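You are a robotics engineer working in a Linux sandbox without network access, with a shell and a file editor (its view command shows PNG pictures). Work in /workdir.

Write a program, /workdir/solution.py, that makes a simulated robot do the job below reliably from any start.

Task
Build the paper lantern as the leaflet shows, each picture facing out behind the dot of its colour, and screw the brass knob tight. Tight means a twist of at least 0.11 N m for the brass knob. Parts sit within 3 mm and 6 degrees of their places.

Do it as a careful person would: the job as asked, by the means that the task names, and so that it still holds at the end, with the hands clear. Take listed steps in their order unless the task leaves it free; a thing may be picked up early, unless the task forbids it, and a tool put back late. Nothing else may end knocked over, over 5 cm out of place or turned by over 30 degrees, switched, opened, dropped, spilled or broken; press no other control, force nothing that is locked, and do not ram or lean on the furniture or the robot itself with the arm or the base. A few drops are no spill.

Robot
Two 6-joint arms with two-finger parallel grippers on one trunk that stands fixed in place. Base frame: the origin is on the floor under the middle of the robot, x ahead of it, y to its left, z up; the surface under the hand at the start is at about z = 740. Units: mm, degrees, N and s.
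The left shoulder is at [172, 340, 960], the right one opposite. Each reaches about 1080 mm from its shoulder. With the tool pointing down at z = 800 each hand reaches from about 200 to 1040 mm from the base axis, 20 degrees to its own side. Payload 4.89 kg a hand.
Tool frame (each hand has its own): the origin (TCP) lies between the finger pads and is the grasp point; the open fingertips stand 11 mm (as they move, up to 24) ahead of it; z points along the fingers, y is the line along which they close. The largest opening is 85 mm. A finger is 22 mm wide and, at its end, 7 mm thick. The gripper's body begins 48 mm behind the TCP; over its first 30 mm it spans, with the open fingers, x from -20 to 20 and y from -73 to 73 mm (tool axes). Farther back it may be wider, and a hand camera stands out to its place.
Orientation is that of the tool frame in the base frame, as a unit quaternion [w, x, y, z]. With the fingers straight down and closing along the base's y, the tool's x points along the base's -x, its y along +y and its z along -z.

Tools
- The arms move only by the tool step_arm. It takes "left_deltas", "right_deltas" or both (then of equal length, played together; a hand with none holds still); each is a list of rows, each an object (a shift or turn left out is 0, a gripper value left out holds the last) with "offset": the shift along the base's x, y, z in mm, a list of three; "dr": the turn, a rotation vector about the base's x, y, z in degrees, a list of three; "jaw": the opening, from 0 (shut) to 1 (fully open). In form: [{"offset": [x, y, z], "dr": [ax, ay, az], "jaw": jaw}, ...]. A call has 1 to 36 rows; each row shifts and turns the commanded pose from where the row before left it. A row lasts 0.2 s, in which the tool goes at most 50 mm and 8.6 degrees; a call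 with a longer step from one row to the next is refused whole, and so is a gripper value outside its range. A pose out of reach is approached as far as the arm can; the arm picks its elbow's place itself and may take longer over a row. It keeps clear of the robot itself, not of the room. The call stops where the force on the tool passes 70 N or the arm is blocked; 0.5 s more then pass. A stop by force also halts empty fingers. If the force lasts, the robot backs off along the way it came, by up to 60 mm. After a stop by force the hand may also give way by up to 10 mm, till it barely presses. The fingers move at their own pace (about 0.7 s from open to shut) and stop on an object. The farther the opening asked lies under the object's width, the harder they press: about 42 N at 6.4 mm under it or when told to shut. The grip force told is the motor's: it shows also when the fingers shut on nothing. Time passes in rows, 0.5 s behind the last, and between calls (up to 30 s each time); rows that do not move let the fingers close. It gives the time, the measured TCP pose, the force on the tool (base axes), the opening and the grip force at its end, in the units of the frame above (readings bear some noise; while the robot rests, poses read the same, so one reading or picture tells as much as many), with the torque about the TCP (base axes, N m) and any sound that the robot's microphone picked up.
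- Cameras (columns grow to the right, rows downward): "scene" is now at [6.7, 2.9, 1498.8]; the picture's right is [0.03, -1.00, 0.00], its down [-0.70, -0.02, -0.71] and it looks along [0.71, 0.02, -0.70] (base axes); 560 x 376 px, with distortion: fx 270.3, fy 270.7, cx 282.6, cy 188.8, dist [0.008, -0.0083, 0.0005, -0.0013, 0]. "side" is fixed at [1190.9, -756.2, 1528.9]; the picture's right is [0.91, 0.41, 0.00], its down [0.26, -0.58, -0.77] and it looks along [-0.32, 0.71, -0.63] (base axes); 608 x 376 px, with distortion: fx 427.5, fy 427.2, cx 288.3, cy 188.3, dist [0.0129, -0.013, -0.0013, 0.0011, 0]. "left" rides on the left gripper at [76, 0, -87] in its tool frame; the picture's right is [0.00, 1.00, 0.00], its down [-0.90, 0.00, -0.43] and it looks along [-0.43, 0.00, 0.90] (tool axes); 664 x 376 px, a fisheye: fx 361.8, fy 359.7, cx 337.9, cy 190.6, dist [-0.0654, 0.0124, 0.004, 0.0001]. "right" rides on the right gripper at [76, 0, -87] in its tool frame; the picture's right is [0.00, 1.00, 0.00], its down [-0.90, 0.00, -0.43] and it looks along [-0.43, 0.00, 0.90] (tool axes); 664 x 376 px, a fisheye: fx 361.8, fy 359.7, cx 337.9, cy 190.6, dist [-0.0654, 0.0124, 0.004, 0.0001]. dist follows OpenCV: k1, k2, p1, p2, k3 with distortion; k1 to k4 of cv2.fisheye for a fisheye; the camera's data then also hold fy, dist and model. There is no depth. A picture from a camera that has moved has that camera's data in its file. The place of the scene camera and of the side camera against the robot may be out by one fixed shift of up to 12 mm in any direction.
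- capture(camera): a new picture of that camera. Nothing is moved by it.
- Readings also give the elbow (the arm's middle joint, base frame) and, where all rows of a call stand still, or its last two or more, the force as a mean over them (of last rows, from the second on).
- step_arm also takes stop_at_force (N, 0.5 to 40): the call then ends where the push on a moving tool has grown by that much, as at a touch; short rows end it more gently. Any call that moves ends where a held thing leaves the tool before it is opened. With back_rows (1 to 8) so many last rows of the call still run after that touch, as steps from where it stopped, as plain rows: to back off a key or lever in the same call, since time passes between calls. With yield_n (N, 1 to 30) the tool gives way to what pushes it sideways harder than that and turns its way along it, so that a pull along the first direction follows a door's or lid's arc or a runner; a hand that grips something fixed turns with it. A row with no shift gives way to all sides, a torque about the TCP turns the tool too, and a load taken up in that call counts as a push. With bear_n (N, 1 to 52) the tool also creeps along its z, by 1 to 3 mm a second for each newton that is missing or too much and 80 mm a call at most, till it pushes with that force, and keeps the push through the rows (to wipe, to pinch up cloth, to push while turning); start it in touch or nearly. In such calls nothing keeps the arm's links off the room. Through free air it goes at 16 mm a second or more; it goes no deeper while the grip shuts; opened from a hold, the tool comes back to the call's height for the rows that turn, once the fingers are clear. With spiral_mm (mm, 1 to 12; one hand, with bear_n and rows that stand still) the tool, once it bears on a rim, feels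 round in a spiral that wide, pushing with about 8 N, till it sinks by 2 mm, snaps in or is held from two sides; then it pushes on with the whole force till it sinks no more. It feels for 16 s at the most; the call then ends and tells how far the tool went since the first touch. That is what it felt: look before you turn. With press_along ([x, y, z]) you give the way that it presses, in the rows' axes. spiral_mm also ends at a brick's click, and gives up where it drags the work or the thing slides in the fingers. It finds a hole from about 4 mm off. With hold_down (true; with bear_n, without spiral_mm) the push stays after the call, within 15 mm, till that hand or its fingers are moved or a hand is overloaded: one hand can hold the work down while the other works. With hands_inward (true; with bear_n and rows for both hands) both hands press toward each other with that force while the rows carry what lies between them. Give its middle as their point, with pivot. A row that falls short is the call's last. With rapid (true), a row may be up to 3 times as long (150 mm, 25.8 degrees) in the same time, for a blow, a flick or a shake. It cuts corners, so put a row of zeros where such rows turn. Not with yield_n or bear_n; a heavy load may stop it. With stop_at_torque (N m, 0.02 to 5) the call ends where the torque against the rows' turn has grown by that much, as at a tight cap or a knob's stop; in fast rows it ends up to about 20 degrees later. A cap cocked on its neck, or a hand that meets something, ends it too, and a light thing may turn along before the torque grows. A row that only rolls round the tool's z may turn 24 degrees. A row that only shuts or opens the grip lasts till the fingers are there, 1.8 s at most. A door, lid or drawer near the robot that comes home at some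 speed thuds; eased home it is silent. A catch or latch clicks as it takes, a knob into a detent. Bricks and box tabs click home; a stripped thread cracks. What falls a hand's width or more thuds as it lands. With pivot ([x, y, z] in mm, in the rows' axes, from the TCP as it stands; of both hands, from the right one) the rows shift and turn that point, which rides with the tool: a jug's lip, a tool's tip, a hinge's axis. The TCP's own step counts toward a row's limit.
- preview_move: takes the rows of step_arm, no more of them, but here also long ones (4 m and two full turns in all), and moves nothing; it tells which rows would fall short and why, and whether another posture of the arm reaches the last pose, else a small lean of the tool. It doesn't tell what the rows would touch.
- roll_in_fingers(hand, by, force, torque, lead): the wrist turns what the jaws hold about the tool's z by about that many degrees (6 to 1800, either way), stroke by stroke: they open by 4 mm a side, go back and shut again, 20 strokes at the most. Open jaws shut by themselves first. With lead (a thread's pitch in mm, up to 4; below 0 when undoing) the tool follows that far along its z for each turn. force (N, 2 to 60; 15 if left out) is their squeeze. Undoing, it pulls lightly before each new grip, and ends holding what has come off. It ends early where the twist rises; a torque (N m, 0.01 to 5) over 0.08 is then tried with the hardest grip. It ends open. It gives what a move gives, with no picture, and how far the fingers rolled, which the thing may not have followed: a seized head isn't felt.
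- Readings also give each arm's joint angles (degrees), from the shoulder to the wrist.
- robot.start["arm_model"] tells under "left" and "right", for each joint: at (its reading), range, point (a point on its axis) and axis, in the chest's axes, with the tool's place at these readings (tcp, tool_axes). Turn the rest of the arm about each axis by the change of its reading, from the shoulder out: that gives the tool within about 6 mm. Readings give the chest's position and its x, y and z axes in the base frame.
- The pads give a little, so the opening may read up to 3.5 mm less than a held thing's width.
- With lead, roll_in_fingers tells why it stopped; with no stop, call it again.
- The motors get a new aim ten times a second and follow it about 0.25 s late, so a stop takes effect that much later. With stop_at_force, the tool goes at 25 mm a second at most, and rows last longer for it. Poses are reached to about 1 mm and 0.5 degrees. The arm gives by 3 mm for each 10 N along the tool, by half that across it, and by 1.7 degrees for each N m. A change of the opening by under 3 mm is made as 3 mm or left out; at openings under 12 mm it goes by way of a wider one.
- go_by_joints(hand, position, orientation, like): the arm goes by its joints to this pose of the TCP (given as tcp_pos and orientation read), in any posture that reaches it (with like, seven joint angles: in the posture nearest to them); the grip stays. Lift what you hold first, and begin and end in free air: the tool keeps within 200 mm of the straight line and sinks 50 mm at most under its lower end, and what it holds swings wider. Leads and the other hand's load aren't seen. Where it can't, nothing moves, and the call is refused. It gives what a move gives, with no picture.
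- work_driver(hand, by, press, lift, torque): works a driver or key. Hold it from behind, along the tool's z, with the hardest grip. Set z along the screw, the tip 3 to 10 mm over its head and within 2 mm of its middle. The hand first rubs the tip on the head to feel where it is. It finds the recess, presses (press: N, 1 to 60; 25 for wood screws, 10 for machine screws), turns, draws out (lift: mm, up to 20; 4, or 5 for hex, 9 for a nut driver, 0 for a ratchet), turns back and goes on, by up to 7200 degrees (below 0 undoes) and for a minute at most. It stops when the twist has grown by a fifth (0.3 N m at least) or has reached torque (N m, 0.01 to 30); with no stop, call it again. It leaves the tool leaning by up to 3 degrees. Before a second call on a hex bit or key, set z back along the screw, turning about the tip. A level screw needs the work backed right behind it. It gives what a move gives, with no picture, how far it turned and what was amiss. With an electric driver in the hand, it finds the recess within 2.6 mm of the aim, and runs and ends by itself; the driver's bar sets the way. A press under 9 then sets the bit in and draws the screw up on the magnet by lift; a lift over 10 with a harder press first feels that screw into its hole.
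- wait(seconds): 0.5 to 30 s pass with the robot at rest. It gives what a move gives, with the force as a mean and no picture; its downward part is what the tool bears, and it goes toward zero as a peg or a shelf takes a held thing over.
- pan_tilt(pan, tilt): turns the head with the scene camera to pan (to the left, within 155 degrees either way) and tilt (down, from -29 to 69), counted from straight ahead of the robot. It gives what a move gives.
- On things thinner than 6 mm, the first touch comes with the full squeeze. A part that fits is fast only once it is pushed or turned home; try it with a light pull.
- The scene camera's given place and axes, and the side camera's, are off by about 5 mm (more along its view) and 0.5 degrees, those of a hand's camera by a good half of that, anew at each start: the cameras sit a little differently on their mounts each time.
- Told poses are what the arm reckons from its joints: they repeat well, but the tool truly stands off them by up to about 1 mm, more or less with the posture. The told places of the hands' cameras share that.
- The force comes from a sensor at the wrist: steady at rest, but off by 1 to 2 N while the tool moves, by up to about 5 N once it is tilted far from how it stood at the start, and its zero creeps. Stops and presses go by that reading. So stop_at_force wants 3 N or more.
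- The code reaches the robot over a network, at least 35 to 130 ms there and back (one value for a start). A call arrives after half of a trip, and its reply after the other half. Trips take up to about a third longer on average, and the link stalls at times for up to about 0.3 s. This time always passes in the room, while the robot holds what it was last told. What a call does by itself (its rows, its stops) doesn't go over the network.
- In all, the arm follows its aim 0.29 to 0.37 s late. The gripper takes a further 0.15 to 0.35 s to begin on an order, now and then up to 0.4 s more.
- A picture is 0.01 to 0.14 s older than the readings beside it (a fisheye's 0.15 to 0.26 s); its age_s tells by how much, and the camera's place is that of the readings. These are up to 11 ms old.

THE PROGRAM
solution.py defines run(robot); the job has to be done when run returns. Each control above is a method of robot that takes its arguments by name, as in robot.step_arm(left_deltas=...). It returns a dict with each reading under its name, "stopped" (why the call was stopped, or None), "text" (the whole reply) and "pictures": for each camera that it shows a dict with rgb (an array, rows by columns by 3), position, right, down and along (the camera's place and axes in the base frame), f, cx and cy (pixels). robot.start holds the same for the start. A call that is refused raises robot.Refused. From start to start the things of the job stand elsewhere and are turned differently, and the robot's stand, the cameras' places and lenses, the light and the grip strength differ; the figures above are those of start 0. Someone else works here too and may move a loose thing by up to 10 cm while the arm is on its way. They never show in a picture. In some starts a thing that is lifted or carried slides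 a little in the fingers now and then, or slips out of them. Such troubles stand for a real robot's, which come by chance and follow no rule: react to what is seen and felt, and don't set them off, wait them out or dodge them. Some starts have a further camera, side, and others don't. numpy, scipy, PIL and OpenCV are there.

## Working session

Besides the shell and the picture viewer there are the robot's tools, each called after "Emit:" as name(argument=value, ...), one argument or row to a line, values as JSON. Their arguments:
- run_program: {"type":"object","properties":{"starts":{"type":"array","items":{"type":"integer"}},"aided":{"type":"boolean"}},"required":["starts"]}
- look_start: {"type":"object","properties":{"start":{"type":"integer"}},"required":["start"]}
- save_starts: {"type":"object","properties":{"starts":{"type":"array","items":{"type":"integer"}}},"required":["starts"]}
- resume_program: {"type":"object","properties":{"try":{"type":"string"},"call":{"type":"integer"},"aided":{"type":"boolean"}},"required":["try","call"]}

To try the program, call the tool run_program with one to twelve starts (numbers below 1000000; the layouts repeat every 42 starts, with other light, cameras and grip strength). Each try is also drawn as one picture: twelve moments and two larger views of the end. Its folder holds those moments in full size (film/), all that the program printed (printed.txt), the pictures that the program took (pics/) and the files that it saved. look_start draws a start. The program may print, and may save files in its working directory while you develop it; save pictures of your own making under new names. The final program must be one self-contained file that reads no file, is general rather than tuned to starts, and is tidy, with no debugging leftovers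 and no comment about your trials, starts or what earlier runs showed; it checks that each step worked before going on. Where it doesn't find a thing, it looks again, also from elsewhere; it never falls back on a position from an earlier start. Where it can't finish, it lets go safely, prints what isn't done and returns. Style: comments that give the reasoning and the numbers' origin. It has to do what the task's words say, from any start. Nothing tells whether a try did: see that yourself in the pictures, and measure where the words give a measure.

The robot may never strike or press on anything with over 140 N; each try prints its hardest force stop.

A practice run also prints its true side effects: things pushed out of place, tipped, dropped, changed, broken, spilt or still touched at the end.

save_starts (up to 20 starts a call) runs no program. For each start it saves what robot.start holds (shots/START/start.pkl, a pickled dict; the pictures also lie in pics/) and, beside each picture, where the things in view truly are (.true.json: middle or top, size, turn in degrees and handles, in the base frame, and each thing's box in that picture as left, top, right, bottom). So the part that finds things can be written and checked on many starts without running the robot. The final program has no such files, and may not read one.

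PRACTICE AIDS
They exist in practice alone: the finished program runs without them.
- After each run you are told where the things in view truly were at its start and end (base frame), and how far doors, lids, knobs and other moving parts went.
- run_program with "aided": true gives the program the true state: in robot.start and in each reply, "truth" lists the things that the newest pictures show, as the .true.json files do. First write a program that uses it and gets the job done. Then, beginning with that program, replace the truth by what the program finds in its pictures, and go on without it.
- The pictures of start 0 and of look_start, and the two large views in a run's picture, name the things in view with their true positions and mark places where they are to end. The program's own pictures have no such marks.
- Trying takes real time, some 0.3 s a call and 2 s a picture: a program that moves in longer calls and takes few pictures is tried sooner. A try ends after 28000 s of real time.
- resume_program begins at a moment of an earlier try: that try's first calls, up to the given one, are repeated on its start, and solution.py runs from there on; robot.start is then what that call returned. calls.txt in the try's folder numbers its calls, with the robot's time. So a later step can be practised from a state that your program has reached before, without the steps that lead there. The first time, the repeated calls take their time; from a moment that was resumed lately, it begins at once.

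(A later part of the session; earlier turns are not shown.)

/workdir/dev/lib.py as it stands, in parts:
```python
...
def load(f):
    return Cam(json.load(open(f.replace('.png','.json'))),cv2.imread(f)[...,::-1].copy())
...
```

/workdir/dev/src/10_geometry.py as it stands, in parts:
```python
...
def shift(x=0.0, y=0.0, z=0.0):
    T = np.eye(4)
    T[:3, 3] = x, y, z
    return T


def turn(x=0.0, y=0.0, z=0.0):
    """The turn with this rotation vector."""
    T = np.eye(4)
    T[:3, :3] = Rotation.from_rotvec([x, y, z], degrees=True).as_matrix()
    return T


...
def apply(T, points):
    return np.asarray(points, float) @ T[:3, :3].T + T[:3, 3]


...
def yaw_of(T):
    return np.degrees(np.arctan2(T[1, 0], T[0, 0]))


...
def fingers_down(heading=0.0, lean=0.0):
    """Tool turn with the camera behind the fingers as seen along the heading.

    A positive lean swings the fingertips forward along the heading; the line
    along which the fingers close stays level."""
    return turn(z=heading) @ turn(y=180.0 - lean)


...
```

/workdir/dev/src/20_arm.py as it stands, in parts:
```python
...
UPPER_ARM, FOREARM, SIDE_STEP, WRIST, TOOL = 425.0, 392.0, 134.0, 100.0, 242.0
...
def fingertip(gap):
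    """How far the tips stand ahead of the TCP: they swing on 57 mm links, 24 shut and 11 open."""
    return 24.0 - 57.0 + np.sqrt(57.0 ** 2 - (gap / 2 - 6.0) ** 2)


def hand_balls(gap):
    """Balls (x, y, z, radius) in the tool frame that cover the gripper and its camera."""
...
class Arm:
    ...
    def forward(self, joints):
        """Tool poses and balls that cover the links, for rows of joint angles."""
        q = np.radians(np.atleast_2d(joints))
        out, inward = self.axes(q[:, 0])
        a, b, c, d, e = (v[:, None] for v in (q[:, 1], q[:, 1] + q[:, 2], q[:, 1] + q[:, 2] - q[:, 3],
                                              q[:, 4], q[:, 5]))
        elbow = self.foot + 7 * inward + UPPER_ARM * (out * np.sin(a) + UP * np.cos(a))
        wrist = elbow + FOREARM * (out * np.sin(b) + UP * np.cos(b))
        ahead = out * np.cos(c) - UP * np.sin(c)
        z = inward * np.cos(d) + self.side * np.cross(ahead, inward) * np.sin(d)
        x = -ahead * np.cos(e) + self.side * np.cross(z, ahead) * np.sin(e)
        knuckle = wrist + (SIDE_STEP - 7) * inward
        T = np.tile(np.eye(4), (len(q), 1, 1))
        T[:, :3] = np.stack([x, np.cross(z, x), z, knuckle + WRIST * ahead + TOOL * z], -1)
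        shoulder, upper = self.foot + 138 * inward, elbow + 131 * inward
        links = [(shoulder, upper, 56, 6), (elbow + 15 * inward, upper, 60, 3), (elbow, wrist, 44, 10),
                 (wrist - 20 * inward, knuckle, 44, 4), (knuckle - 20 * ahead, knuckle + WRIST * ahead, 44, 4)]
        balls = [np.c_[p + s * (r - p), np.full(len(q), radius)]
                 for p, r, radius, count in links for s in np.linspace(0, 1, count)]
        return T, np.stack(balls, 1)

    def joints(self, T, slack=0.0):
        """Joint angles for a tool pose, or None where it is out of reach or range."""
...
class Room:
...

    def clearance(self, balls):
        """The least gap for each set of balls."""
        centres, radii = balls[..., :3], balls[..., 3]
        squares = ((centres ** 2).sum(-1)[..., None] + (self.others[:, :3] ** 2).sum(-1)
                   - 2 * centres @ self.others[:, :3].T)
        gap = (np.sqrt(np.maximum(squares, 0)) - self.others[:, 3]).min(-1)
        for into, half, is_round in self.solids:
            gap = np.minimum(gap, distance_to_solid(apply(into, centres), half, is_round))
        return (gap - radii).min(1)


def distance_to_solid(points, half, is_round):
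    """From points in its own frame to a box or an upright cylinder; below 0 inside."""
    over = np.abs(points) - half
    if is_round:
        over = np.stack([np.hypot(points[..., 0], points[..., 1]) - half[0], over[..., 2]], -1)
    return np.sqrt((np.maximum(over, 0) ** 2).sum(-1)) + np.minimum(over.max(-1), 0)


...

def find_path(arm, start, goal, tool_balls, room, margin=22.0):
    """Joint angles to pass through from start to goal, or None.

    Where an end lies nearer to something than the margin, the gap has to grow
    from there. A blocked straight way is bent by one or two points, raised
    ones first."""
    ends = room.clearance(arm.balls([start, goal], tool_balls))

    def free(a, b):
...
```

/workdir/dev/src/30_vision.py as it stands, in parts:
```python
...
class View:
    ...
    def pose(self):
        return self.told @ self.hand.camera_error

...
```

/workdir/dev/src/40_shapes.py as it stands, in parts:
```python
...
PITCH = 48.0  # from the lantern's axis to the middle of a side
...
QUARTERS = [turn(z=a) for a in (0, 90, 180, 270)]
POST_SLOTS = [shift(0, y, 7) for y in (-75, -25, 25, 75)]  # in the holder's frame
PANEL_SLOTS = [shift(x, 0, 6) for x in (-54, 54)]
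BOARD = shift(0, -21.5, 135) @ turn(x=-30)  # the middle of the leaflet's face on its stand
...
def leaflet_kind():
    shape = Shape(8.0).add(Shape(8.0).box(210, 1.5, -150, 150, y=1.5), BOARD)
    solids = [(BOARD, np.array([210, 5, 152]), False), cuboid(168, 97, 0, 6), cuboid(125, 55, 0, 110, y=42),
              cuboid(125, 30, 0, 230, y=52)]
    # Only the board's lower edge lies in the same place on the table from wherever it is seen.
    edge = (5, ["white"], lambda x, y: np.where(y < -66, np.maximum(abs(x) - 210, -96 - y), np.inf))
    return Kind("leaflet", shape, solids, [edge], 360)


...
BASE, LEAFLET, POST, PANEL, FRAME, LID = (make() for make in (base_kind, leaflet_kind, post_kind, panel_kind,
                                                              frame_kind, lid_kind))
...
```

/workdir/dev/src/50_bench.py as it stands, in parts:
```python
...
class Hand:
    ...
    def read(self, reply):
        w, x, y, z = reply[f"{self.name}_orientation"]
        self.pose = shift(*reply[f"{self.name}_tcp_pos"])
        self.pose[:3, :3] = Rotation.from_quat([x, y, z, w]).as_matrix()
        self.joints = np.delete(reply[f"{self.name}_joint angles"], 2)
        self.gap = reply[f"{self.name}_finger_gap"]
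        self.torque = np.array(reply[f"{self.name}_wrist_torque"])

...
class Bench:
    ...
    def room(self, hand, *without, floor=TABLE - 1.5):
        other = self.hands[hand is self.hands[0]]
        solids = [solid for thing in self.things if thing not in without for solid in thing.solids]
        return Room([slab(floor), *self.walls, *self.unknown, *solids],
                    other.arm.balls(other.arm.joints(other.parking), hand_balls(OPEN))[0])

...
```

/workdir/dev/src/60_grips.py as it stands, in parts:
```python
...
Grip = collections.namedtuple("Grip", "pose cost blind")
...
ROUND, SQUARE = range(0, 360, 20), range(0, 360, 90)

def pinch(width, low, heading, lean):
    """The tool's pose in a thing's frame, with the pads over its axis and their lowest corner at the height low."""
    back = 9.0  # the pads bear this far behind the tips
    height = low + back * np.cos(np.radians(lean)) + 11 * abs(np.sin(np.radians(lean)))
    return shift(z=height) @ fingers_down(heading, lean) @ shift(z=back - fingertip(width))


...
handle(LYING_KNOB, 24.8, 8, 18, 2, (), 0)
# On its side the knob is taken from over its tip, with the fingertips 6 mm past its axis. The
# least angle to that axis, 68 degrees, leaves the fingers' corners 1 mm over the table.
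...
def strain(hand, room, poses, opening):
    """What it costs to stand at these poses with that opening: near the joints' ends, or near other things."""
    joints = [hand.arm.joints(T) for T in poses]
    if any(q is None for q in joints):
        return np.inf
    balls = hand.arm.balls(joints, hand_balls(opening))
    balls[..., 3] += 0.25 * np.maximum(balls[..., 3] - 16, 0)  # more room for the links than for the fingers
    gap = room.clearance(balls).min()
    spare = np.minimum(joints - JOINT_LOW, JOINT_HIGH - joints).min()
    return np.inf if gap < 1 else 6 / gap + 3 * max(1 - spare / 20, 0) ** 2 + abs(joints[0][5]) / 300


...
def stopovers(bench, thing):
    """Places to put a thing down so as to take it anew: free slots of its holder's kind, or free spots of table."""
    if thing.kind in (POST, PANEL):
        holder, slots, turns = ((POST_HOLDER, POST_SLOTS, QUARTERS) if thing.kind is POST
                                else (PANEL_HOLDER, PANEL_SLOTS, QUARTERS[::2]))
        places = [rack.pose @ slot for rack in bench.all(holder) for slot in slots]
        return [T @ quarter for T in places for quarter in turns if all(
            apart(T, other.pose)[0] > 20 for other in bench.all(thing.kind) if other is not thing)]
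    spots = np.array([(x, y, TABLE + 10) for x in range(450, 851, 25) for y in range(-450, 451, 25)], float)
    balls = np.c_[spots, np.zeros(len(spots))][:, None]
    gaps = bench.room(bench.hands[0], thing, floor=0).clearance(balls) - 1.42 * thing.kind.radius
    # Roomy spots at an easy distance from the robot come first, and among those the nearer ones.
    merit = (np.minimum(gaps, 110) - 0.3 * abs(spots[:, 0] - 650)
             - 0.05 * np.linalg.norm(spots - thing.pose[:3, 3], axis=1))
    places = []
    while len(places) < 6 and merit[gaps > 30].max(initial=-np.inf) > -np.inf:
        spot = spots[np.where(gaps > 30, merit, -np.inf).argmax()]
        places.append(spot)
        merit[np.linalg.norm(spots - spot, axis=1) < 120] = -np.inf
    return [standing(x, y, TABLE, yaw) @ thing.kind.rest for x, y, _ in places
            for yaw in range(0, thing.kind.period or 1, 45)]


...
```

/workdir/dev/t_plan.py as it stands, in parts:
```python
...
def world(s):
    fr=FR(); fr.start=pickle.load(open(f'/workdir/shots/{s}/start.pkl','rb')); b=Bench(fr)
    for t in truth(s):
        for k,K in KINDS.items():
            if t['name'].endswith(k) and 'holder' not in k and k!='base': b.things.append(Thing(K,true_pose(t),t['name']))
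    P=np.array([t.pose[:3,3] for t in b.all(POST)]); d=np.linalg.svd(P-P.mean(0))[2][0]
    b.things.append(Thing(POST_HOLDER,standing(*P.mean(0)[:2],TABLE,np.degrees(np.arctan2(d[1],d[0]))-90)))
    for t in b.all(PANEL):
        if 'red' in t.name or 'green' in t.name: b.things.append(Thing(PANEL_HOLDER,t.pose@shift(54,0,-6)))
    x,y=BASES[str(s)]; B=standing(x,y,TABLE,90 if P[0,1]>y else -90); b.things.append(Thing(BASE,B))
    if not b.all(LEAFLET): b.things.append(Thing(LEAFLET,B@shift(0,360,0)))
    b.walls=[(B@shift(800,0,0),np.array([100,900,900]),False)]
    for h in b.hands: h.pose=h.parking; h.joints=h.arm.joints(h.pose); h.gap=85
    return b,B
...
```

```bash
cd /workdir/dev; for f in vdev.py cal.py collect.py devtools.py exp_common.py show.py t_find.py tab.py pr.sh; do echo "=== $f"; cat $f; done; cat ../solution.py; ls ../runs | tail -30
```

```text
=== vdev.py
import sys,glob,pickle,time,os
sys.path.insert(0,'/workdir/dev')
for _f in sorted(glob.glob('/workdir/dev/src/[1-8]*.py')): exec(compile(open(_f).read(),_f,'exec'))
from mont import montage
np.set_printoptions(precision=2,suppress=True,linewidth=170)
class FakeHand:
    def __init__(s,name): s.name=name; s.camera_error=np.eye(4)
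def mkview(d,hands):
    h=hands[d['camera']]; r=d['reading']; q=r[h.name+'_orientation']
    h.pose=shift(*r[h.name+'_tcp_pos']); h.pose[:3,:3]=Rotation.from_quat([*q[1:],q[0]]).as_matrix(); h.gap=r[h.name+'_finger_gap']
    v=View(d['pic'],h); v.truth=d['truth']; return v
class Run:
    def __init__(s,pat):
        s.dir=glob.glob('/workdir/runs/*'+pat)[0]; s.name=os.path.basename(s.dir); s.hands={n:FakeHand(n) for n in('left','right')}
        if os.path.exists(s.dir+'/info.pkl'):
            s.info=pickle.load(open(s.dir+'/info.pkl','rb')); s.things=s.info['things']
        if os.path.exists(s.dir+'/cal.pkl'):
            for n,e in pickle.load(open(s.dir+'/cal.pkl','rb')).items(): s.hands[n].camera_error=e
    def view(s,n):
        v=mkview(pickle.load(open('%s/cap/%04d.pkl'%(s.dir,n),'rb')),s.hands); v.n=n; return v
    def views(s,*tags,hand=None):
        out=[]
        for n,t in s.info['tags'].items():
            if any(t.startswith(k) or (k.startswith('*') and k[1:] in t and not t.startswith('side')) for k in tags):
                v=s.view(n); v.tag=t
                if hand in (None,v.hand.name): out.append(v)
        return out
    def true(s,name): return [t for t in s.things if t['name'].endswith(name)]
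def true_pose(t):
    if 'knob' in t['name'] and t['tilt']>45: return standing(*t['centre'][:2],751.2,t['yaw']+36)@turn(y=103)@turn(z=180)@shift(z=-16.5)
    return standing(*t['centre'][:2],t['foot_top_z'][0],t['yaw'])
def draw(view,items,zoom=3,pad=25,blocks=()):
    pts=[]
    for shape,T in items:
        _,px,nr,ln=shape.outline(view,inv(view.pose)@T,blocks); pts.append((px,nr,ln))
    allp=np.concatenate([p[0] for p in pts]+[np.zeros((0,2))])
    if not len(allp): allp=np.array([[0,0],view.size])
    lo=np.maximum(allp.min(0)-pad,0).astype(int); hi=np.minimum(allp.max(0)+pad,view.size).astype(int)
    im=cv2.resize(view.rgb[lo[1]:hi[1],lo[0]:hi[0],::-1].astype(np.uint8),None,fx=zoom,fy=zoom,interpolation=cv2.INTER_CUBIC)
    for px,nr,ln in pts:
        for p in px:
            q=(p-lo+0.5)*zoom-0.5; cv2.circle(im,(int(q[0]*16),int(q[1]*16)),14,(255,255,0),-1,cv2.LINE_AA,4)
    return im
def tile(ims,out='/tmp/m.png',W=1900):
    rows=[[]]
    for im in ims:
        if rows[-1] and sum(i.shape[1] for i in rows[-1])+im.shape[1]>W: rows.append([])
        rows[-1].append(im[:,:W])
    H=sum(max(i.shape[0] for i in r) for r in rows); o=np.zeros((H,max(sum(i.shape[1] for i in r) for r in rows),3),np.uint8); y=0
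    for r in rows:
        x=0
        for i in r: o[y:y+i.shape[0],x:x+i.shape[1]]=i; x+=i.shape[1]
        y+=max(i.shape[0] for i in r)
    cv2.imwrite(out,o)
RUNS=[os.path.basename(p) for p in sorted(glob.glob('/workdir/runs/019_*')+glob.glob('/workdir/runs/020_*'))]
KINDS={k.name:k for k in (BASE,LEAFLET,POST,PANEL,FRAME,LID,LYING_KNOB,CANDLE,CHIMNEY,POST_HOLDER,PANEL_HOLDER)}
SHAPES={n:k.shape for n,k in KINDS.items()}
def blocks_of(kind,T): return [(T@B,h) for B,h in kind.shape.blocks]
=== cal.py
exec(open('/workdir/dev/vdev.py').read())
S=SHAPES['base']
for name in RUNS:
    r=Run(name); B=true_pose(r.true('base')[0]); cal={}
    for h in r.hands.values():
        h.camera_error=np.eye(4)
        vs=r.views('calib',hand=h.name); t0=time.time()
        # per-view poses first
        singles=[]
        for v in vs:
            ray=unit(B[:3,3]-v.pose[:3,3]); T,sc=sweep(S,[v],[shift(*d*ray)@B@turn(z=a) for a in(-1.5,0,1.5) for d in (-8,-4,0,4,8)],12)
            T,su=refine(S,[v],T,[5,5,5,1,1,2],reaches=(4,3,2,1.5)); singles.append((inv(v.told)@T,su))
        pts=np.array(rectangle(60,60,18))
        def res(x): return np.r_[np.concatenate([(apply(v.told@small_move(x[:6])@M,pts)-apply(B@small_move(x[6:]),pts)).ravel() for v,(M,su) in zip(vs,singles)]),x/[5,5,5,.5,.5,.5,9,9,1,.1,.1,5]*0.5]
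        x=optimize.least_squares(res,np.zeros(12),loss='soft_l1').x
        E,B1=small_move(x[:6]),B@small_move(x[6:])
        h.camera_error=E
        y,su,n=adjust(S,vs,lambda y,v: inv(v.pose@small_move(y[:6]))@B1@small_move(y[6:]),[3,3,3,.5,.5,.5,3,3,1,.05,.05,2])
        h.camera_error=cal[h.name]=E@small_move(y[:6]); B2=B1@small_move(y[6:])
        d=np.array([refine(S,[v],B2,[2,2,0,0,0,1])[0][:2,3]-B2[:2,3] for v in vs])
        print(name[4:],h.name[0],'err',h.camera_error[:3,3],rotvec(h.camera_error),'base',B2[:3,3]-B[:3,3],'%.2f'%(yaw_of(inv(B)@B2)),'sup %.2f'%su,'scat',np.abs(d).max(0),'%.1fs'%(time.time()-t0))
    pickle.dump(cal,open(r.dir+'/cal.pkl','wb'))
tile([draw(v,[(S,B2)],2) for v in vs])
=== collect.py
exec(open('/workdir/dev/exp_common.py').read())
import json,pickle,os
def aimed(target,dist,heading,lean,ax=0,ay=0):
    T=fingers_down(heading,lean); C=T@CAMERA_MOUNT@turn(ay,ax,0)
    return shift(*(np.array(target,float)-C[:3,3]-C[:3,2]*dist))@T
def run(robot):
    robot=Logged(robot,False); L,R=H(robot,'left'),H(robot,'right'); hands=(L,R)
    things={}; tags={}
    def snap(h,tag):
        h.snap(); tags[robot.n]=tag
        for t in robot.seen: things[(t['name'],tuple(np.round(np.array(t['centre'][:2])/20)))]=t
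    H.solids=[(shift(765,0,875),(535,420,135),False),(shift(700,700,1000),(900,100,900),False)]
    for h in hands: h.by(z=1110-h.pose()[2,3])
    H.solids=H.solids[:1]
    def park(h): h.go(standing(330,430*h.arm.side,1130)@fingers_down())
    park(R)
    for h in hands:
        s=h.arm.side
        for x,y,z,lean in ((520,140,1120,-10),(730,140,1075,-5),(760,420,1075,-10),(500,420,1110,-10)):
            h.go(shift(x,y*s,z)@fingers_down(0,lean)); snap(h,'survey')
        park(h)
    robot.capture(camera='scene'); tags[robot.n]='scene'
    T=list(things.values()); base=[t for t in T if 'base' in t['name']][0]
    B=standing(*base['centre'][:2],0,base['yaw'])
    H.solids=[(B@shift(800,0,1000),(100,900,900),False)]
    for t in T:
        if 'knob' not in t['name']: H.solids.append((standing(*t['centre'],t['yaw']),np.array(t['size'])/2,False))
    if not any('leaflet' in t['name'] for t in T): H.solids.append((B@shift(0,345,873),(350,130,133),False))
    def room(h):
        o=R if h is L else L
        return Room(H.solids+[(shift(700,0,640),(900,900,100),False)],o.arm.balls(o.q(),hand_balls(85))[0])
    def ok(h,P,m=15):
        q=h.arm.joints(P)
        return q is not None and room(h).clearance(h.arm.balls([q],hand_balls(85)))[0]>m
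    rng=np.random.default_rng(int(B[0,3]+robot.start['left_tcp_pos'][0]))
    for h in hands:
        c=[aimed([*B[:2,3],758],190,hd,ln) for hd in range(0,360,30) for ln in (-40,-20,0,20)]
        c=[P for P in c if ok(h,P)]; sel=[min(c,key=lambda P:apart(P,fingers_down())[1])]
        while len(sel)<6: sel.append(max(c,key=lambda P:min(min(apart(P,Q)[1],100)+50*np.linalg.norm(P[:3,2]-Q[:3,2]) for Q in sel)))
        for P in sorted(sel,key=lambda P:h.arm.joints(P)[5]):
            try: h.go(P); snap(h,'calib')
            except AssertionError: pass
        for t in T:
            if 'holder' not in t['name'] or (t['centre'][1]>B[1,3])!=(h is L): continue
            F=standing(*t['centre'][:2],810,t['yaw'])
            dirs=[apply(F,[0,-1,1.1])] if 'panel' in t['name'] else [apply(F,[1,0,1.6]),apply(F,[-1,0,1.6])]
            for d in dirs:
                d=unit(d-F[:3,3])
                c=[(np.degrees(np.arccos(unit(apply(P@CAMERA_MOUNT,[0,0,0])-F[:3,3])@d))+0.2*abs(ax)+0.1*abs(ay)+0.05*abs(ln),P) for hd in range(0,360,20) for ln in (-40,-25,-10,5,20) for ax in (-20,0,20) for ay in (0,14) for P in [aimed(F[:3,3],250,hd,ln,ax,ay)]]
                for m,P in sorted(c,key=lambda p:p[0]):
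                    if ok(h,P):
                        try: h.go(P); snap(h,'side '+t['name']+' %d'%m); break
                        except AssertionError: pass
        for t in sorted(T,key=lambda t:t['centre'][1]):
            n=t['name']
            if 'holder' in n or 'leaflet' in n or 'base' in n: continue
            if (t['centre'][1]>B[1,3])!=(h is L): continue
            z={'candle':775,'chimney':800,'post':862,'panel':856,'frame':766,'lid':776,'knob':770}[n.split()[-1]]
            yaws=[t['yaw']+90*k for k in range(4)] if n.split()[-1] in('post','frame','lid') else [t['yaw'],t['yaw']+180] if 'panel' in n else range(0,360,45)
            c=[(abs(ln)+rng.uniform(0,20),standing(*t['centre'][:2],z+55)@turn(z=a)@shift(0,48*('frame' in n),0)@fingers_down(0,ln)) for a in yaws for ln in (0,15,-15,30,-30)]
            c=[P for _,P in sorted(c,key=lambda p:p[0]) if ok(h,P,8)]
            if c:
                try: h.go(c[0]); snap(h,n+' %d %d'%tuple(t['centre'][:2]))
                except AssertionError: pass
        park(h)
    pickle.dump(dict(tags=tags,things=list(things.values()),start={k:v for k,v in robot.start.items() if k!='truth'}),open('info.pkl','wb'))
=== devtools.py
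"""Development-only wrapper: logs calls and keeps pictures with the readings beside them."""
import pickle, time, numpy as np, json, os
class Logged:
    def __init__(s,robot,verbose=True):
        s._r=robot; s.start=robot.start; s.Refused=robot.Refused; s.n=0; s.last=robot.start; s.truth={}; s.verbose=verbose; s.t0=time.time()
        os.makedirs('cap',exist_ok=True); s._truth(robot.start)
        s.log=open('log.txt','w')
    def _truth(s,r):
        s.seen=r.get('truth') or []
    def __getattr__(s,name):
        f=getattr(s._r,name)
        def call(**kw):
            r=f(**kw); s.n+=1; s._truth(r)
            if name=='capture':
                pickle.dump(dict(pic=r['pictures'][kw['camera']],camera=kw['camera'],reading={k:v for k,v in s.last.items() if k not in('pictures','text','arm_model')},truth=r.get('truth')),open('cap/%04d.pkl'%s.n,'wb'))
                line='#%d capture %s'%(s.n,kw['camera'])
            else:
                s.last=r
                h='left' if ('left_deltas' in kw or kw.get('hand')=='left') else 'right'
                opts={k:(v if not k.endswith('deltas') else '%d rows'%len(v)) for k,v in kw.items()}
                extra=[f'{k}:{v}' for k,v in r.items() if not k.startswith(('left','right','chest','head','text','clock','pictures','truth','stopped','stops so far'))]
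                line='#%d t=%.0f %s %s -> %s F%s T%s gap %s/%s %s %s'%(s.n,r['clock'],name if name!='step_arm' else '',' '.join(f'{k}={v}' for k,v in opts.items()),r[h+'_tcp_pos'],r[h+'_ft_force'],r[h+'_wrist_torque'],r[h+'_finger_gap'],r[h+'_grip_force'],r['stopped'] or '',' '.join(extra))
            if s.verbose: print(line)
            else: s.log.write(line+'\n'); s.log.flush()
            return r
        return call
=== exp_common.py
import sys; sys.path.insert(0,'/workdir/dev')
exec(open('/workdir/dev/src/10_geometry.py').read()); exec(open('/workdir/dev/src/20_arm.py').read())
from devtools import Logged
from tab import truth as shot_truth
np.set_printoptions(precision=1,suppress=True,linewidth=150)
def box(T,half,z0): return (T@shift(z=z0+half[2]),half,False)
class H:
    solids=[]
    def __init__(s,robot,name): s.robot=robot; s.name=name; s.arm=Arm(name); s.load=np.zeros((0,4))
    def pose(s):
        r=s.robot.last; q=r[s.name+'_orientation']; T=shift(*r[s.name+'_tcp_pos']); T[:3,:3]=Rotation.from_quat([*q[1:],q[0]]).as_matrix(); return T
    def q(s): return np.delete(s.robot.last[s.name+'_joint angles'],2)
    def rows(s,rows,**kw): return s.robot.step_arm(**{s.name+'_deltas':rows},**kw)
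    def play(s,poses,step=45,settle=2,jaw=None,**kw):
        rows=[]; A=s.pose()
        for B in poses:
            d,a=apart(A,B); n=int(max(d/step,a/8))+1
            rows+=[dict(offset=list((B[:3,3]-A[:3,3])/n),dr=list(rotvec(B@inv(A))/n)) for _ in range(n)]; A=B
        rows+=[{} for _ in range(settle)]
        if jaw is not None: rows[0]['jaw']=jaw/85
        for k in range(0,len(rows),36):
            r=s.rows(rows[k:k+36],**kw)
            if r['stopped']: break
        return r
    def to(s,T,**kw): return s.play([T],**kw)
    def fine(s,T):
        for k in range(3):
            d,a=apart(s.pose(),T)
            if d<0.25 and a<0.15: break
            s.to(T,step=10)
    def by(s,x=0,y=0,z=0,**kw): return s.play([shift(x,y,z)@s.pose()],**kw)
    def go(s,T,**kw):
        other=Arm('left' if s.name=='right' else 'right')
        room=Room(H.solids+[(shift(700,0,640),(900,900,100),False)],other.balls(np.delete(s.robot.last[other.name+'_joint angles'],2),hand_balls(85))[0])
        way=find_path(s.arm,s.q(),s.arm.joints(T),np.r_[hand_balls(s.robot.last[s.name+'_finger_gap']),s.load],room); assert way is not None
        poses=[]; a=s.q()
        for b in way:
            A,B=s.arm.forward([a,b])[0]; n=int(max(np.abs(b-a).max()/7,apart(A,B)[0]/40,apart(A,B)[1]/7.5))+2
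            poses+=list(s.arm.forward(np.linspace(a,b,n))[0][1:]); a=b
        return s.play(poses[:-1]+[T],**kw)
    def jaw(s,mm): return s.rows([dict(jaw=mm/85)])
    def snap(s): return s.robot.capture(camera=s.name)
    def tell(s,*names,near=None):
        for t in s.robot.seen:
            if any(n in t['name'] for n in names) and (near is None or np.hypot(*(np.array(t['centre'][:2])-near))<90): print('   TRUE',t['name'],t['centre'],t['yaw'],t['tilt'],{k:v for k,v in t.items() if k not in('name','centre','yaw','tilt','size','box','foot_top_z')} or '')
def best(h,poses,gs):
    c=[]
    for G in gs:
        q=[h.arm.joints(T@G) for T in poses]
        if all(a is not None for a in q): c.append((sum(abs(a[5]) for a in q),len(c),G))
    return min(c)[2]
def held(G,half,mid):
    b=box_balls(half,mid); b[:,:3]=apply(inv(G),b[:,:3]); return b
=== show.py
import sys,pickle,cv2,glob
sys.path.insert(0,'/workdir/dev')
from mont import montage
run=glob.glob('/workdir/runs/*%s'%sys.argv[1])[0]; cols=int(sys.argv[2]); sc=float(sys.argv[3]); ims=[]
info=pickle.load(open(run+'/info.pkl','rb'))
for n,t in info['tags'].items():
    if any(k in t for k in sys.argv[4:]):
        im=pickle.load(open('%s/cap/%04d.pkl'%(run,int(n)),'rb'))['pic']['rgb'][...,::-1].copy()
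        cv2.putText(im,'%d %s'%(n,t),(3,14),0,.5,(0,255,255)); ims.append(im)
montage(ims,'/tmp/m.png',cols,sc)
=== t_find.py
exec(open('/workdir/dev/vdev.py').read())
for name in RUNS:
    r=Run(name); vs=r.views('survey'); bl=[]; out=[]; t0=time.time()
    cal={n:h.camera_error for n,h in r.hands.items()}
    for k in ('base','leaflet','post holder','panel holder','panel holder','frame','lid','candle','chimney','knob'):
        for n,h in r.hands.items(): h.camera_error=np.eye(4) if k in('base','leaflet') else cal[n]
        K=KINDS[k]; T,sc=find(K,vs,bl)
        t=min(r.true(k),key=lambda t:np.linalg.norm(true_pose(t)[:2,3]-T[:2,3])); D=K.rest@inv(true_pose(t))@T@inv(K.rest); p=K.period or 1e-3
        bl+=[(T@B,h+(10 if k=='leaflet' else 8)) for B,h,_ in K.solids]
        if k=='post holder': bl+=[b for S in POST_SLOTS for b in blocks_of(POST,T@S)]
        if k=='panel holder': bl+=[b for S in PANEL_SLOTS for b in blocks_of(PANEL,T@S)]
        out.append('%s %.2f(%.2f) %.0f/%.0f'%(k[:2]+k[-1:],sc,find(K,vs,bl)[1] if len(sys.argv)>1 else 0,np.linalg.norm(D[:2,3]),(yaw_of(D)+p/2)%p-p/2))
    print(name[9:],' '.join(out),'%.0fs'%(time.time()-t0))
=== tab.py
import json,glob,pickle,os,numpy as np
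def truth(s):
    T={}
    for f in sorted(glob.glob(f'/workdir/shots/{s}/pics/*.true.json')):
        for t in json.load(open(f))['things']:
            T[(t['name'],tuple(t['centre']))]=t
    return list(T.values())
if __name__=='__main__':
    names=set()
    for s in range(44):
        d=pickle.load(open(f'/workdir/shots/{s}/start.pkl','rb'))
        T=truth(s)
        print(s,list(d['pictures']),d['left_tcp_pos'],d['right_tcp_pos'],d['head pan, tilt'])
        out=[]
        for t in sorted(T,key=lambda t:t['name']):
            names.add((t['name'],tuple(t['size'])))
            if t['name'] in('grooved post',) or t['name'].endswith('panel'): continue
            out.append('%s(%d,%d,%d|%d,%d)'%(t['name'].split()[-1][:4] if 'holder' not in t['name'] else t['name'][:3]+'H',*t['centre'],t['yaw'],t['tilt']))
        print('    ',' '.join(out))
    for n in sorted(names): print(n)
=== pr.sh
#!/bin/bash
sed 's/_deltas=/ /; s/the force on the tool changed.*got/TOUCH/; s/hardest press of base, trunk or arm so far/HP/; s/stopped in row/row/' /workdir/runs/$1*/printed.txt | grep -v '^#[0-9]* capture' | cut -c1-${2:-260}
exec(open('/workdir/dev/collect.py').read())
002_start1
005_start10
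006_start10
007_start1
008_start1
009_start1
010_start1
011_start1
012_start1
013_start1
014_start1
015_start1
016_start1
017_start1
018_start1
018_start45
019_start100
019_start166
019_start77
019_start94
020_start126
020_start138
020_start150
020_start157
020_start160
020_start165
020_start178
020_start208
```

View /workdir/start0/pics/000_scene.png

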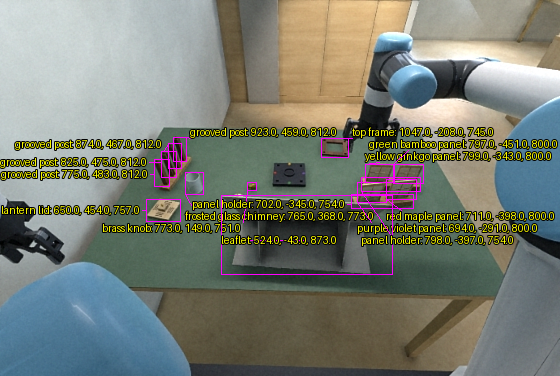

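View /workdir/start0/pics/000_side.png

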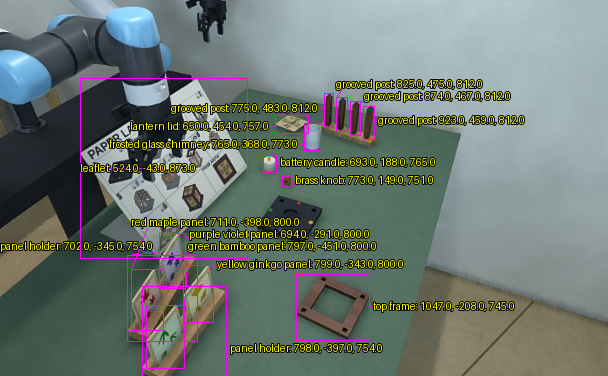

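```bash
cd /workdir/dev; cat > /tmp/t1.py <<'E'
import sys; sys.argv=['x']; __name__='m'
exec(open('/workdir/dev/t_plan.py').read())
for s,K in ((12,FRAME),(35,CANDLE)):
    b,B=world(s); t=b.all(K)[0]; h=b.hands[1]; L=b.all(LEAFLET)[0]
    print(s,t.pose[:3,3],'leaflet',L.pose[:3,3],yaw_of(L.pose))
    res=[]
    for g in K.grips:
        T=t.pose@g.pose; q=h.arm.joints(T)
        if q is None: continue
        balls=h.arm.balls([q],hand_balls(K.opening))[0]
        G=np.array([distance_to_solid(apply(inv(S),balls[:,:3]),half,r)-balls[:,3] for S,half,r in L.solids])
        i,j=np.unravel_index(G.argmin(),G.shape); res.append((G.min(),i,j,balls[j],q,g.cost))
    for r in sorted(res,key=lambda r:-r[0])[:6]: print(*r)
E
python3 /tmp/t1.py
```

```text
12 [1052. -129.  740.] leaflet [ 510. -121.  740.] 87.0
0.8506191763638355 0 7 [ 447.7  -262.98 1069.81   60.  ] [  11.02   75.03   41.95  154.    106.38 -159.49] 5.1
0.8506191763638355 0 7 [ 447.7  -262.98 1069.81   60.  ] [ 11.02  75.03  41.95 154.   106.38  20.51] 5.1
-0.04791514037963651 0 7 [ 449.32 -266.48 1069.02   60.  ] [  10.5    75.14   38.46  145.89  104.3  -158.66] 4.1625
-0.04791514037979283 0 7 [ 449.32 -266.48 1069.02   60.  ] [ 10.5   75.14  38.46 145.89 104.3   21.34] 4.1625
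-3.1809091043162496 0 7 [ 447.36 -259.37 1065.72   60.  ] [  11.53   75.6    44.27  161.68  108.41 -160.56] 6.1625
-3.180909104316399 0 7 [ 447.36 -259.37 1065.72   60.  ] [ 11.53  75.6   44.27 161.68 108.41  19.44] 6.1625
35 [1044.  -96.  740.] leaflet [ 559. -102.  740.] 92.99999999999999
-2.8613550336021802 0 10 [ 512.08 -352.62 1022.15   44.  ] [  7.6   79.13  35.32 157.94  77.1  -13.24] 5.0625
-2.861355033602365 0 10 [ 512.08 -352.62 1022.15   44.  ] [  7.6   79.13  35.32 157.94  77.1  166.76] 5.0625
-4.00116873498181 0 7 [ 464.47 -287.74 1037.06   60.  ] [  7.27  79.55  38.02 166.04  75.76 -12.29] 6.25
-4.00116873498181 0 7 [ 464.47 -287.74 1037.06   60.  ] [  7.27  79.55  38.02 166.04  75.76 167.71] 6.25
-5.968102851966741 0 10 [ 513.39 -349.67 1021.66   44.  ] [  7.94  79.57  30.99 149.14  78.51 -14.02] 4.0
-5.968102851966741 0 10 [ 513.39 -349.67 1021.66   44.  ] [  7.94  79.57  30.99 149.14  78.51 165.98] 4.0
```

```bash
cd /workdir/dev; sed "s/np.eye(4) if k in('base','leaflet') else cal\[n\]/np.eye(4)/" t_find.py > /tmp/t_find0.py; (python3 /tmp/t_find0.py 1 > /tmp/f0.txt &) ; python3 - <<'E'
import pickle,numpy as np
L=[];R=[]
for s in range(44):
    d=pickle.load(open(f'/workdir/shots/{s}/start.pkl','rb')); L.append(d['left_tcp_pos']); R.append(d['right_tcp_pos'])
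print(np.min(L,0),np.max(L,0),np.min(R,0),np.max(R,0)); print(d.keys())
E
python3 - <<'E'
import re
p='/workdir/dev/src/20_arm.py'; s=open(p).read()
s=s.replace('''        shoulder, upper = self.foot + 138 * inward, elbow + 131 * inward
        links = [(shoulder, upper, 56, 6), (elbow + 15 * inward, upper, 60, 3), (elbow, wrist, 44, 10),
                 (wrist - 20 * inward, knuckle, 44, 4), (knuckle - 20 * ahead, knuckle + WRIST * ahead, 44, 4)]
''','''        links = [(self.foot + 138 * inward, elbow + 131 * inward, 52, 12), (elbow, wrist, 39, 15),
                 (elbow + 20 * inward, elbow + 140 * inward, 56, 4), (wrist - 20 * inward, knuckle, 42, 5),
                 (knuckle - 10 * ahead, knuckle + WRIST * ahead, 42, 4)]
''')
s=s.replace('''    def clearance(self, balls):
        """The least gap for each set of balls."""
''','''    def clearance(self, balls):
        """The least gap for each set of balls."""
        return self.gaps(balls).min(1)

    def gaps(self, balls):
''').replace("return (gap - radii).min(1)","return gap - radii")
s=s.replace("margin=22.0","margin=25.0")
open(p,'w').write(s)
p='/workdir/dev/src/60_grips.py'; s=open(p).read()
s=s.replace('''    balls[..., 3] += 0.25 * np.maximum(balls[..., 3] - 16, 0)  # more room for the links than for the fingers
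    gap = room.clearance(balls).min()
''','''    gap = np.min(room.gaps(balls) / np.clip(balls[..., 3] / 12, 1, 4))  # links want more room than fingers
''')
s=s.replace('''        places = [rack.pose @ slot for rack in bench.all(holder) for slot in slots]
''','''        places = [rack.pose @ slot for rack in bench.all(holder) for slot in slots]
        if thing.kind is POST:
            places += [bench.all(BASE)[0].pose @ socket for socket in SOCKETS]
''')
open(p,'w').write(s)
p='/workdir/dev/src/40_shapes.py'; s=open(p).read()
s=s.replace('''POST_SLOTS = [''','''SOCKETS = [T @ shift(-PITCH, -PITCH, 7) for T in QUARTERS]  # in the base's frame; grooves face the next posts
POST_SLOTS = [''')
s=s.replace("(BOARD, np.array([210, 5, 152]), False)","(BOARD @ shift(y=1.5), np.array([210, 2, 150]), False)")
open(p,'w').write(s)
p='/workdir/dev/t_plan.py'; s=open(p).read()
s=s.replace("b.walls=[(B@shift(800,0,0),np.array([100,900,900]),False)]","b.walls=[(B@shift(k*780,0,0),np.array([100,900,900]),False) for k in (1,-1)]")
open(p,'w').write(s)
E
python3 t_plan.py 12 35 40 37 10; cat /tmp/f0.txt
```

```text
[296.1  78.2 984.1] [ 718.9  603.4 1087.5] [ 415.8 -412.1  964.2] [ 707.  -103.  1080.6]
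dict_keys(['stopped', 'text', 'clock', 'left_tcp_pos', 'left_orientation', 'left_ft_force', 'left_wrist_torque', 'left_finger_gap', 'left_grip_force', 'left_joint angles', 'left_elbow', 'right_tcp_pos', 'right_orientation', 'right_ft_force', 'right_wrist_torque', 'right_finger_gap', 'right_grip_force', 'right_joint angles', 'right_elbow', 'chest position', 'chest axes', 'head pan, tilt', 'pictures', 'arm_model'])
12 850,-50 [frame r35(8)] r0(1) l25(2) | l25(3) l15(3) l0(1) l10(1) | r0(1) r0(1) r10(1) r30(4) | l5(2) l10(1) r-68(5) 15s
35 900,-50 -- l15(1) | l15(2)>r15(1) l25(4) l5(1) l20(2) | r10(1) r10(1) r20(2) r0(1)>r55(13) | r5(2) l20(2) l-68(5) 17s
40 900,-100 [knob l-77(2)] r5(1) r15(1) | l15(1)>r15(1) l35(5) l10(1) l25(3) | r5(1) r5(1) r15(2) r0(1)>r50(10) | r30(5) r5(1) l-68(4) 13s
37 800,50 [lid l25(4)] l0(1) l10(1) | l5(1) l0(1) l0(1) l0(1) | r5(1) r0(1) l0(1) l20(2) | r5(2) l0(1) l-68(5) 9s
10 650,0 [knob l-77(1)] l0(1) r0(0) | r0(1) r0(1) r0(1) r5(1) | l0(1) l0(1) l0(1) l0(1) | l5(2) l0(1) l-68(4) 12s
```

```bash
cd /workdir/dev; python3 - <<'E'
p='/workdir/dev/src/60_grips.py'; s=open(p).read()
a=s.index('def pinch'); b=s.index('# On its side the knob')
s=s[:a]+'''def pinch(width, low, lean):
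    """The tool's pose in a thing's frame, with the pads over its axis and their lowest corner at the height low."""
    back = 9.0  # the pads bear this far behind the tips
    height = low + back * np.cos(np.radians(lean)) + 11 * abs(np.sin(np.radians(lean)))
    return shift(z=height) @ fingers_down(0, lean) @ shift(z=back - fingertip(width))


def handle(kind, width, squeeze, spare, low, headings, most_lean, offsets=(0,), spots=(np.eye(4),)):
    """The jaws shut to squeeze under the thing's width and open to spare over it.

    A lean or an offset along the heading buys reach at some cost. Leaning back hides the
    thing's lower end from the camera, which costs more where it has to be fitted in."""
    kind.width, kind.shut, kind.opening = width, max(width - squeeze, 0), width + spare
    kind.grips = [Grip(spot @ turn(z=heading) @ shift(offset) @ pinch(width, low, lean),
                       (lean / 20) ** 2 + 3 * abs(offset) / kind.radius, (min(lean, 0) / 10) ** 2)
                  for spot in spots for heading in headings for offset in offsets
                  for lean in range(-most_lean, most_lean + 1, 5)]


# The fingers stay above the candle's ring; they take posts and panels by their upper ends,
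# the frame by one bar, the lid by its boss and the knob by its collar.
handle(CANDLE, 38, 6, 24, 14, ROUND, 50, (0, -6))
handle(CHIMNEY, 55, 5, 24, 38, ROUND, 50, (0, -6))
handle(POST, 18, 8, 13, 93, SQUARE, 45)
handle(PANEL, 4.2, 5, 16, 86, (0, 180), 60, (0, -12, 12))
handle(FRAME, 22, 8, 20, 1.5, (0, 180), 45, (0, -22, 22), [T @ shift(0, 49) for T in QUARTERS])
handle(LID, 26, 8, 20, 13.5, SQUARE, 50)
handle(KNOB, 24.8, 8, 18, 2, ROUND, 35)
handle(LYING_KNOB, 24.8, 8, 18, 2, (), 0)
'''+s[b:]
open(p,'w').write(s)
E
python3 t_plan.py 12 35 40; cat /tmp/f0.txt
```

```text
12 850,-50 [frame r35(8)] r0(1) l25(2) | l25(3) l15(3) l0(1) l10(1) | r0(1) r0(1) r10(1) r30(4) | l5(2) l10(1) r-68(5) 14s
35 900,-50 r45(11) l15(1) | l15(2)>r15(1) l25(4) l5(1) l20(2) | r10(1) r10(1) r20(2) r0(1)>r55(13) | r5(2) l20(2) l-68(5) 18s
40 900,-100 [knob l-77(2)] r5(1) r15(1) | l15(1)>r15(1) l35(5) l10(1) l25(3) | r5(1) r5(1) r15(2) r0(1)>r50(10) | r30(5) r5(1) l-68(4) 15s
```

```bash
sleep 100; cat /tmp/f0.txt; ps aux | grep t_find0 | head -2
```

```text
agent     4251  0.0  0.0   4320  2656 ?        S    05:37   0:00 grep t_find0
```

```bash
sleep 30; cat /tmp/f0.txt
```

```text
100 bae 0.50(0.05) 1/0 let 0.36(0.17) 1/-1 por 0.35(0.14) 6/-0 par 0.39(0.37) 1/1 par 0.37(0.23) 1/-0 fre 0.54(0.00) 1/1 lid 0.62(0.10) 2/0 cae 0.35(0.07) 1/-0 chy 0.30(0.06) 4/-0 knb 0.49(0.00) 2/-1 32s
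166 bae 0.62(0.05) 4/-0 let 0.34(0.08) 4/-0 por 0.30(0.09) 6/0 par 0.33(0.29) 3/-0 par 0.29(0.22) 5/-0 fre 0.58(0.00) 3/0 lid 0.66(0.06) 4/1 cae 0.43(0.03) 3/0 chy 0.40(0.03) 3/0 knb 0.49(0.00) 5/0 35s
77 bae 0.63(0.09) 6/0 let 0.36(0.14) 5/0 por 0.24(0.16) 5/0 par 0.38(0.34) 5/-0 par 0.34(0.18) 6/0 fre 0.54(0.00) 7/0 lid 0.60(0.11) 4/-0 cae 0.54(0.10) 7/-0 chy 0.41(0.05) 4/0 knb 0.44(0.00) 5/1 27s
94 bae 0.59(0.01) 1/0 let 0.38(0.20) 5/-0 por 0.31(0.12) 6/-0 par 0.28(0.22) 6/-1 par 0.22(0.15) 3/-1 fre 0.37(0.00) 2/-0 lid 0.56(0.09) 5/0 cae 0.41(0.10) 4/0 chy 0.40(0.06) 4/0 knb 0.31(0.00) 11/-92 30s
126 bae 0.54(0.06) 2/0 let 0.32(0.07) 1/1 por 0.35(0.11) 1/-0 par 0.49(0.37) 2/0 par 0.37(0.19) 1/0 fre 0.51(0.00) 1/0 lid 0.63(0.08) 1/-0 cae 0.40(0.07) 0/-0 chy 0.35(0.03) 1/0 knb 0.40(0.00) 1/1 26s
138 bae 0.76(0.07) 1/-0 let 0.48(0.14) 1/-0 por 0.33(0.12) 1/0 par 0.46(0.40) 3/-0 par 0.40(0.20) 1/0 fre 0.61(0.00) 2/-0 lid 0.75(0.13) 2/-0 cae 0.62(0.15) 1/-0 chy 0.36(0.04) 1/0 knb 0.64(0.00) 1/-1 25s
150 bae 0.63(0.09) 2/-0 let 0.33(0.09) 3/0 por 0.28(0.13) 2/-1 par 0.33(0.33) 6/0 par 0.33(0.32) 753/-33 fre 0.63(0.00) 3/0 lid 0.68(0.10) 1/0 cae 0.50(0.04) 3/0 chy 0.38(0.04) 2/-0 knb 0.54(0.02) 1/-1 23s
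157 bae 0.61(0.03) 6/-0 let 0.35(0.06) 4/-0 por 0.42(0.10) 5/0 par 0.32(0.30) 3/0 par 0.30(0.09) 4/0 fre 0.57(0.00) 5/-1 lid 0.76(0.09) 5/-0 cae 0.42(0.07) 5/0 chy 0.41(0.07) 5/0 knb 0.53(0.00) 6/0 24s
160 bae 0.56(0.06) 2/-0 let 0.40(0.08) 3/0 por 0.30(0.15) 4/-0 par 0.42(0.37) 1/-0 par 0.37(0.21) 1/0 fre 0.61(0.00) 2/-0 lid 0.56(0.08) 3/-0 cae 0.30(0.06) 5/-0 chy 0.21(0.06) 0/0 knb 0.38(0.00) 3/-1 24s
165 bae 0.55(0.03) 3/0 let 0.37(0.11) 4/0 por 0.25(0.15) 4/-0 par 0.37(0.33) 1/0 par 0.33(0.28) 672/87 fre 0.62(0.00) 4/-0 lid 0.57(0.12) 1/-0 cae 0.47(0.05) 3/0 chy 0.38(0.05) 2/0 knb 0.43(0.04) 2/-1 22s
178 bae 0.46(0.02) 2/-0 let 0.46(0.09) 1/-0 por 0.26(0.13) 2/-0 par 0.41(0.35) 3/-0 par 0.35(0.24) 2/-0 fre 0.44(0.00) 1/-1 lid 0.52(0.10) 1/-0 cae 0.23(0.13) 1/0 chy 0.23(0.06) 3/0 knb 0.41(0.00) 2/2 23s
208 bae 0.66(0.04) 3/0 let 0.27(0.09) 4/1 por 0.36(0.11) 2/1 par 0.36(0.25) 5/0 par 0.25(0.22) 5/0 fre 0.67(0.00) 3/-0 lid 0.64(0.04) 3/0 cae 0.49(0.09) 3/0 chy 0.38(0.05) 3/0 knb 0.46(0.00) 4/-5 22s
```

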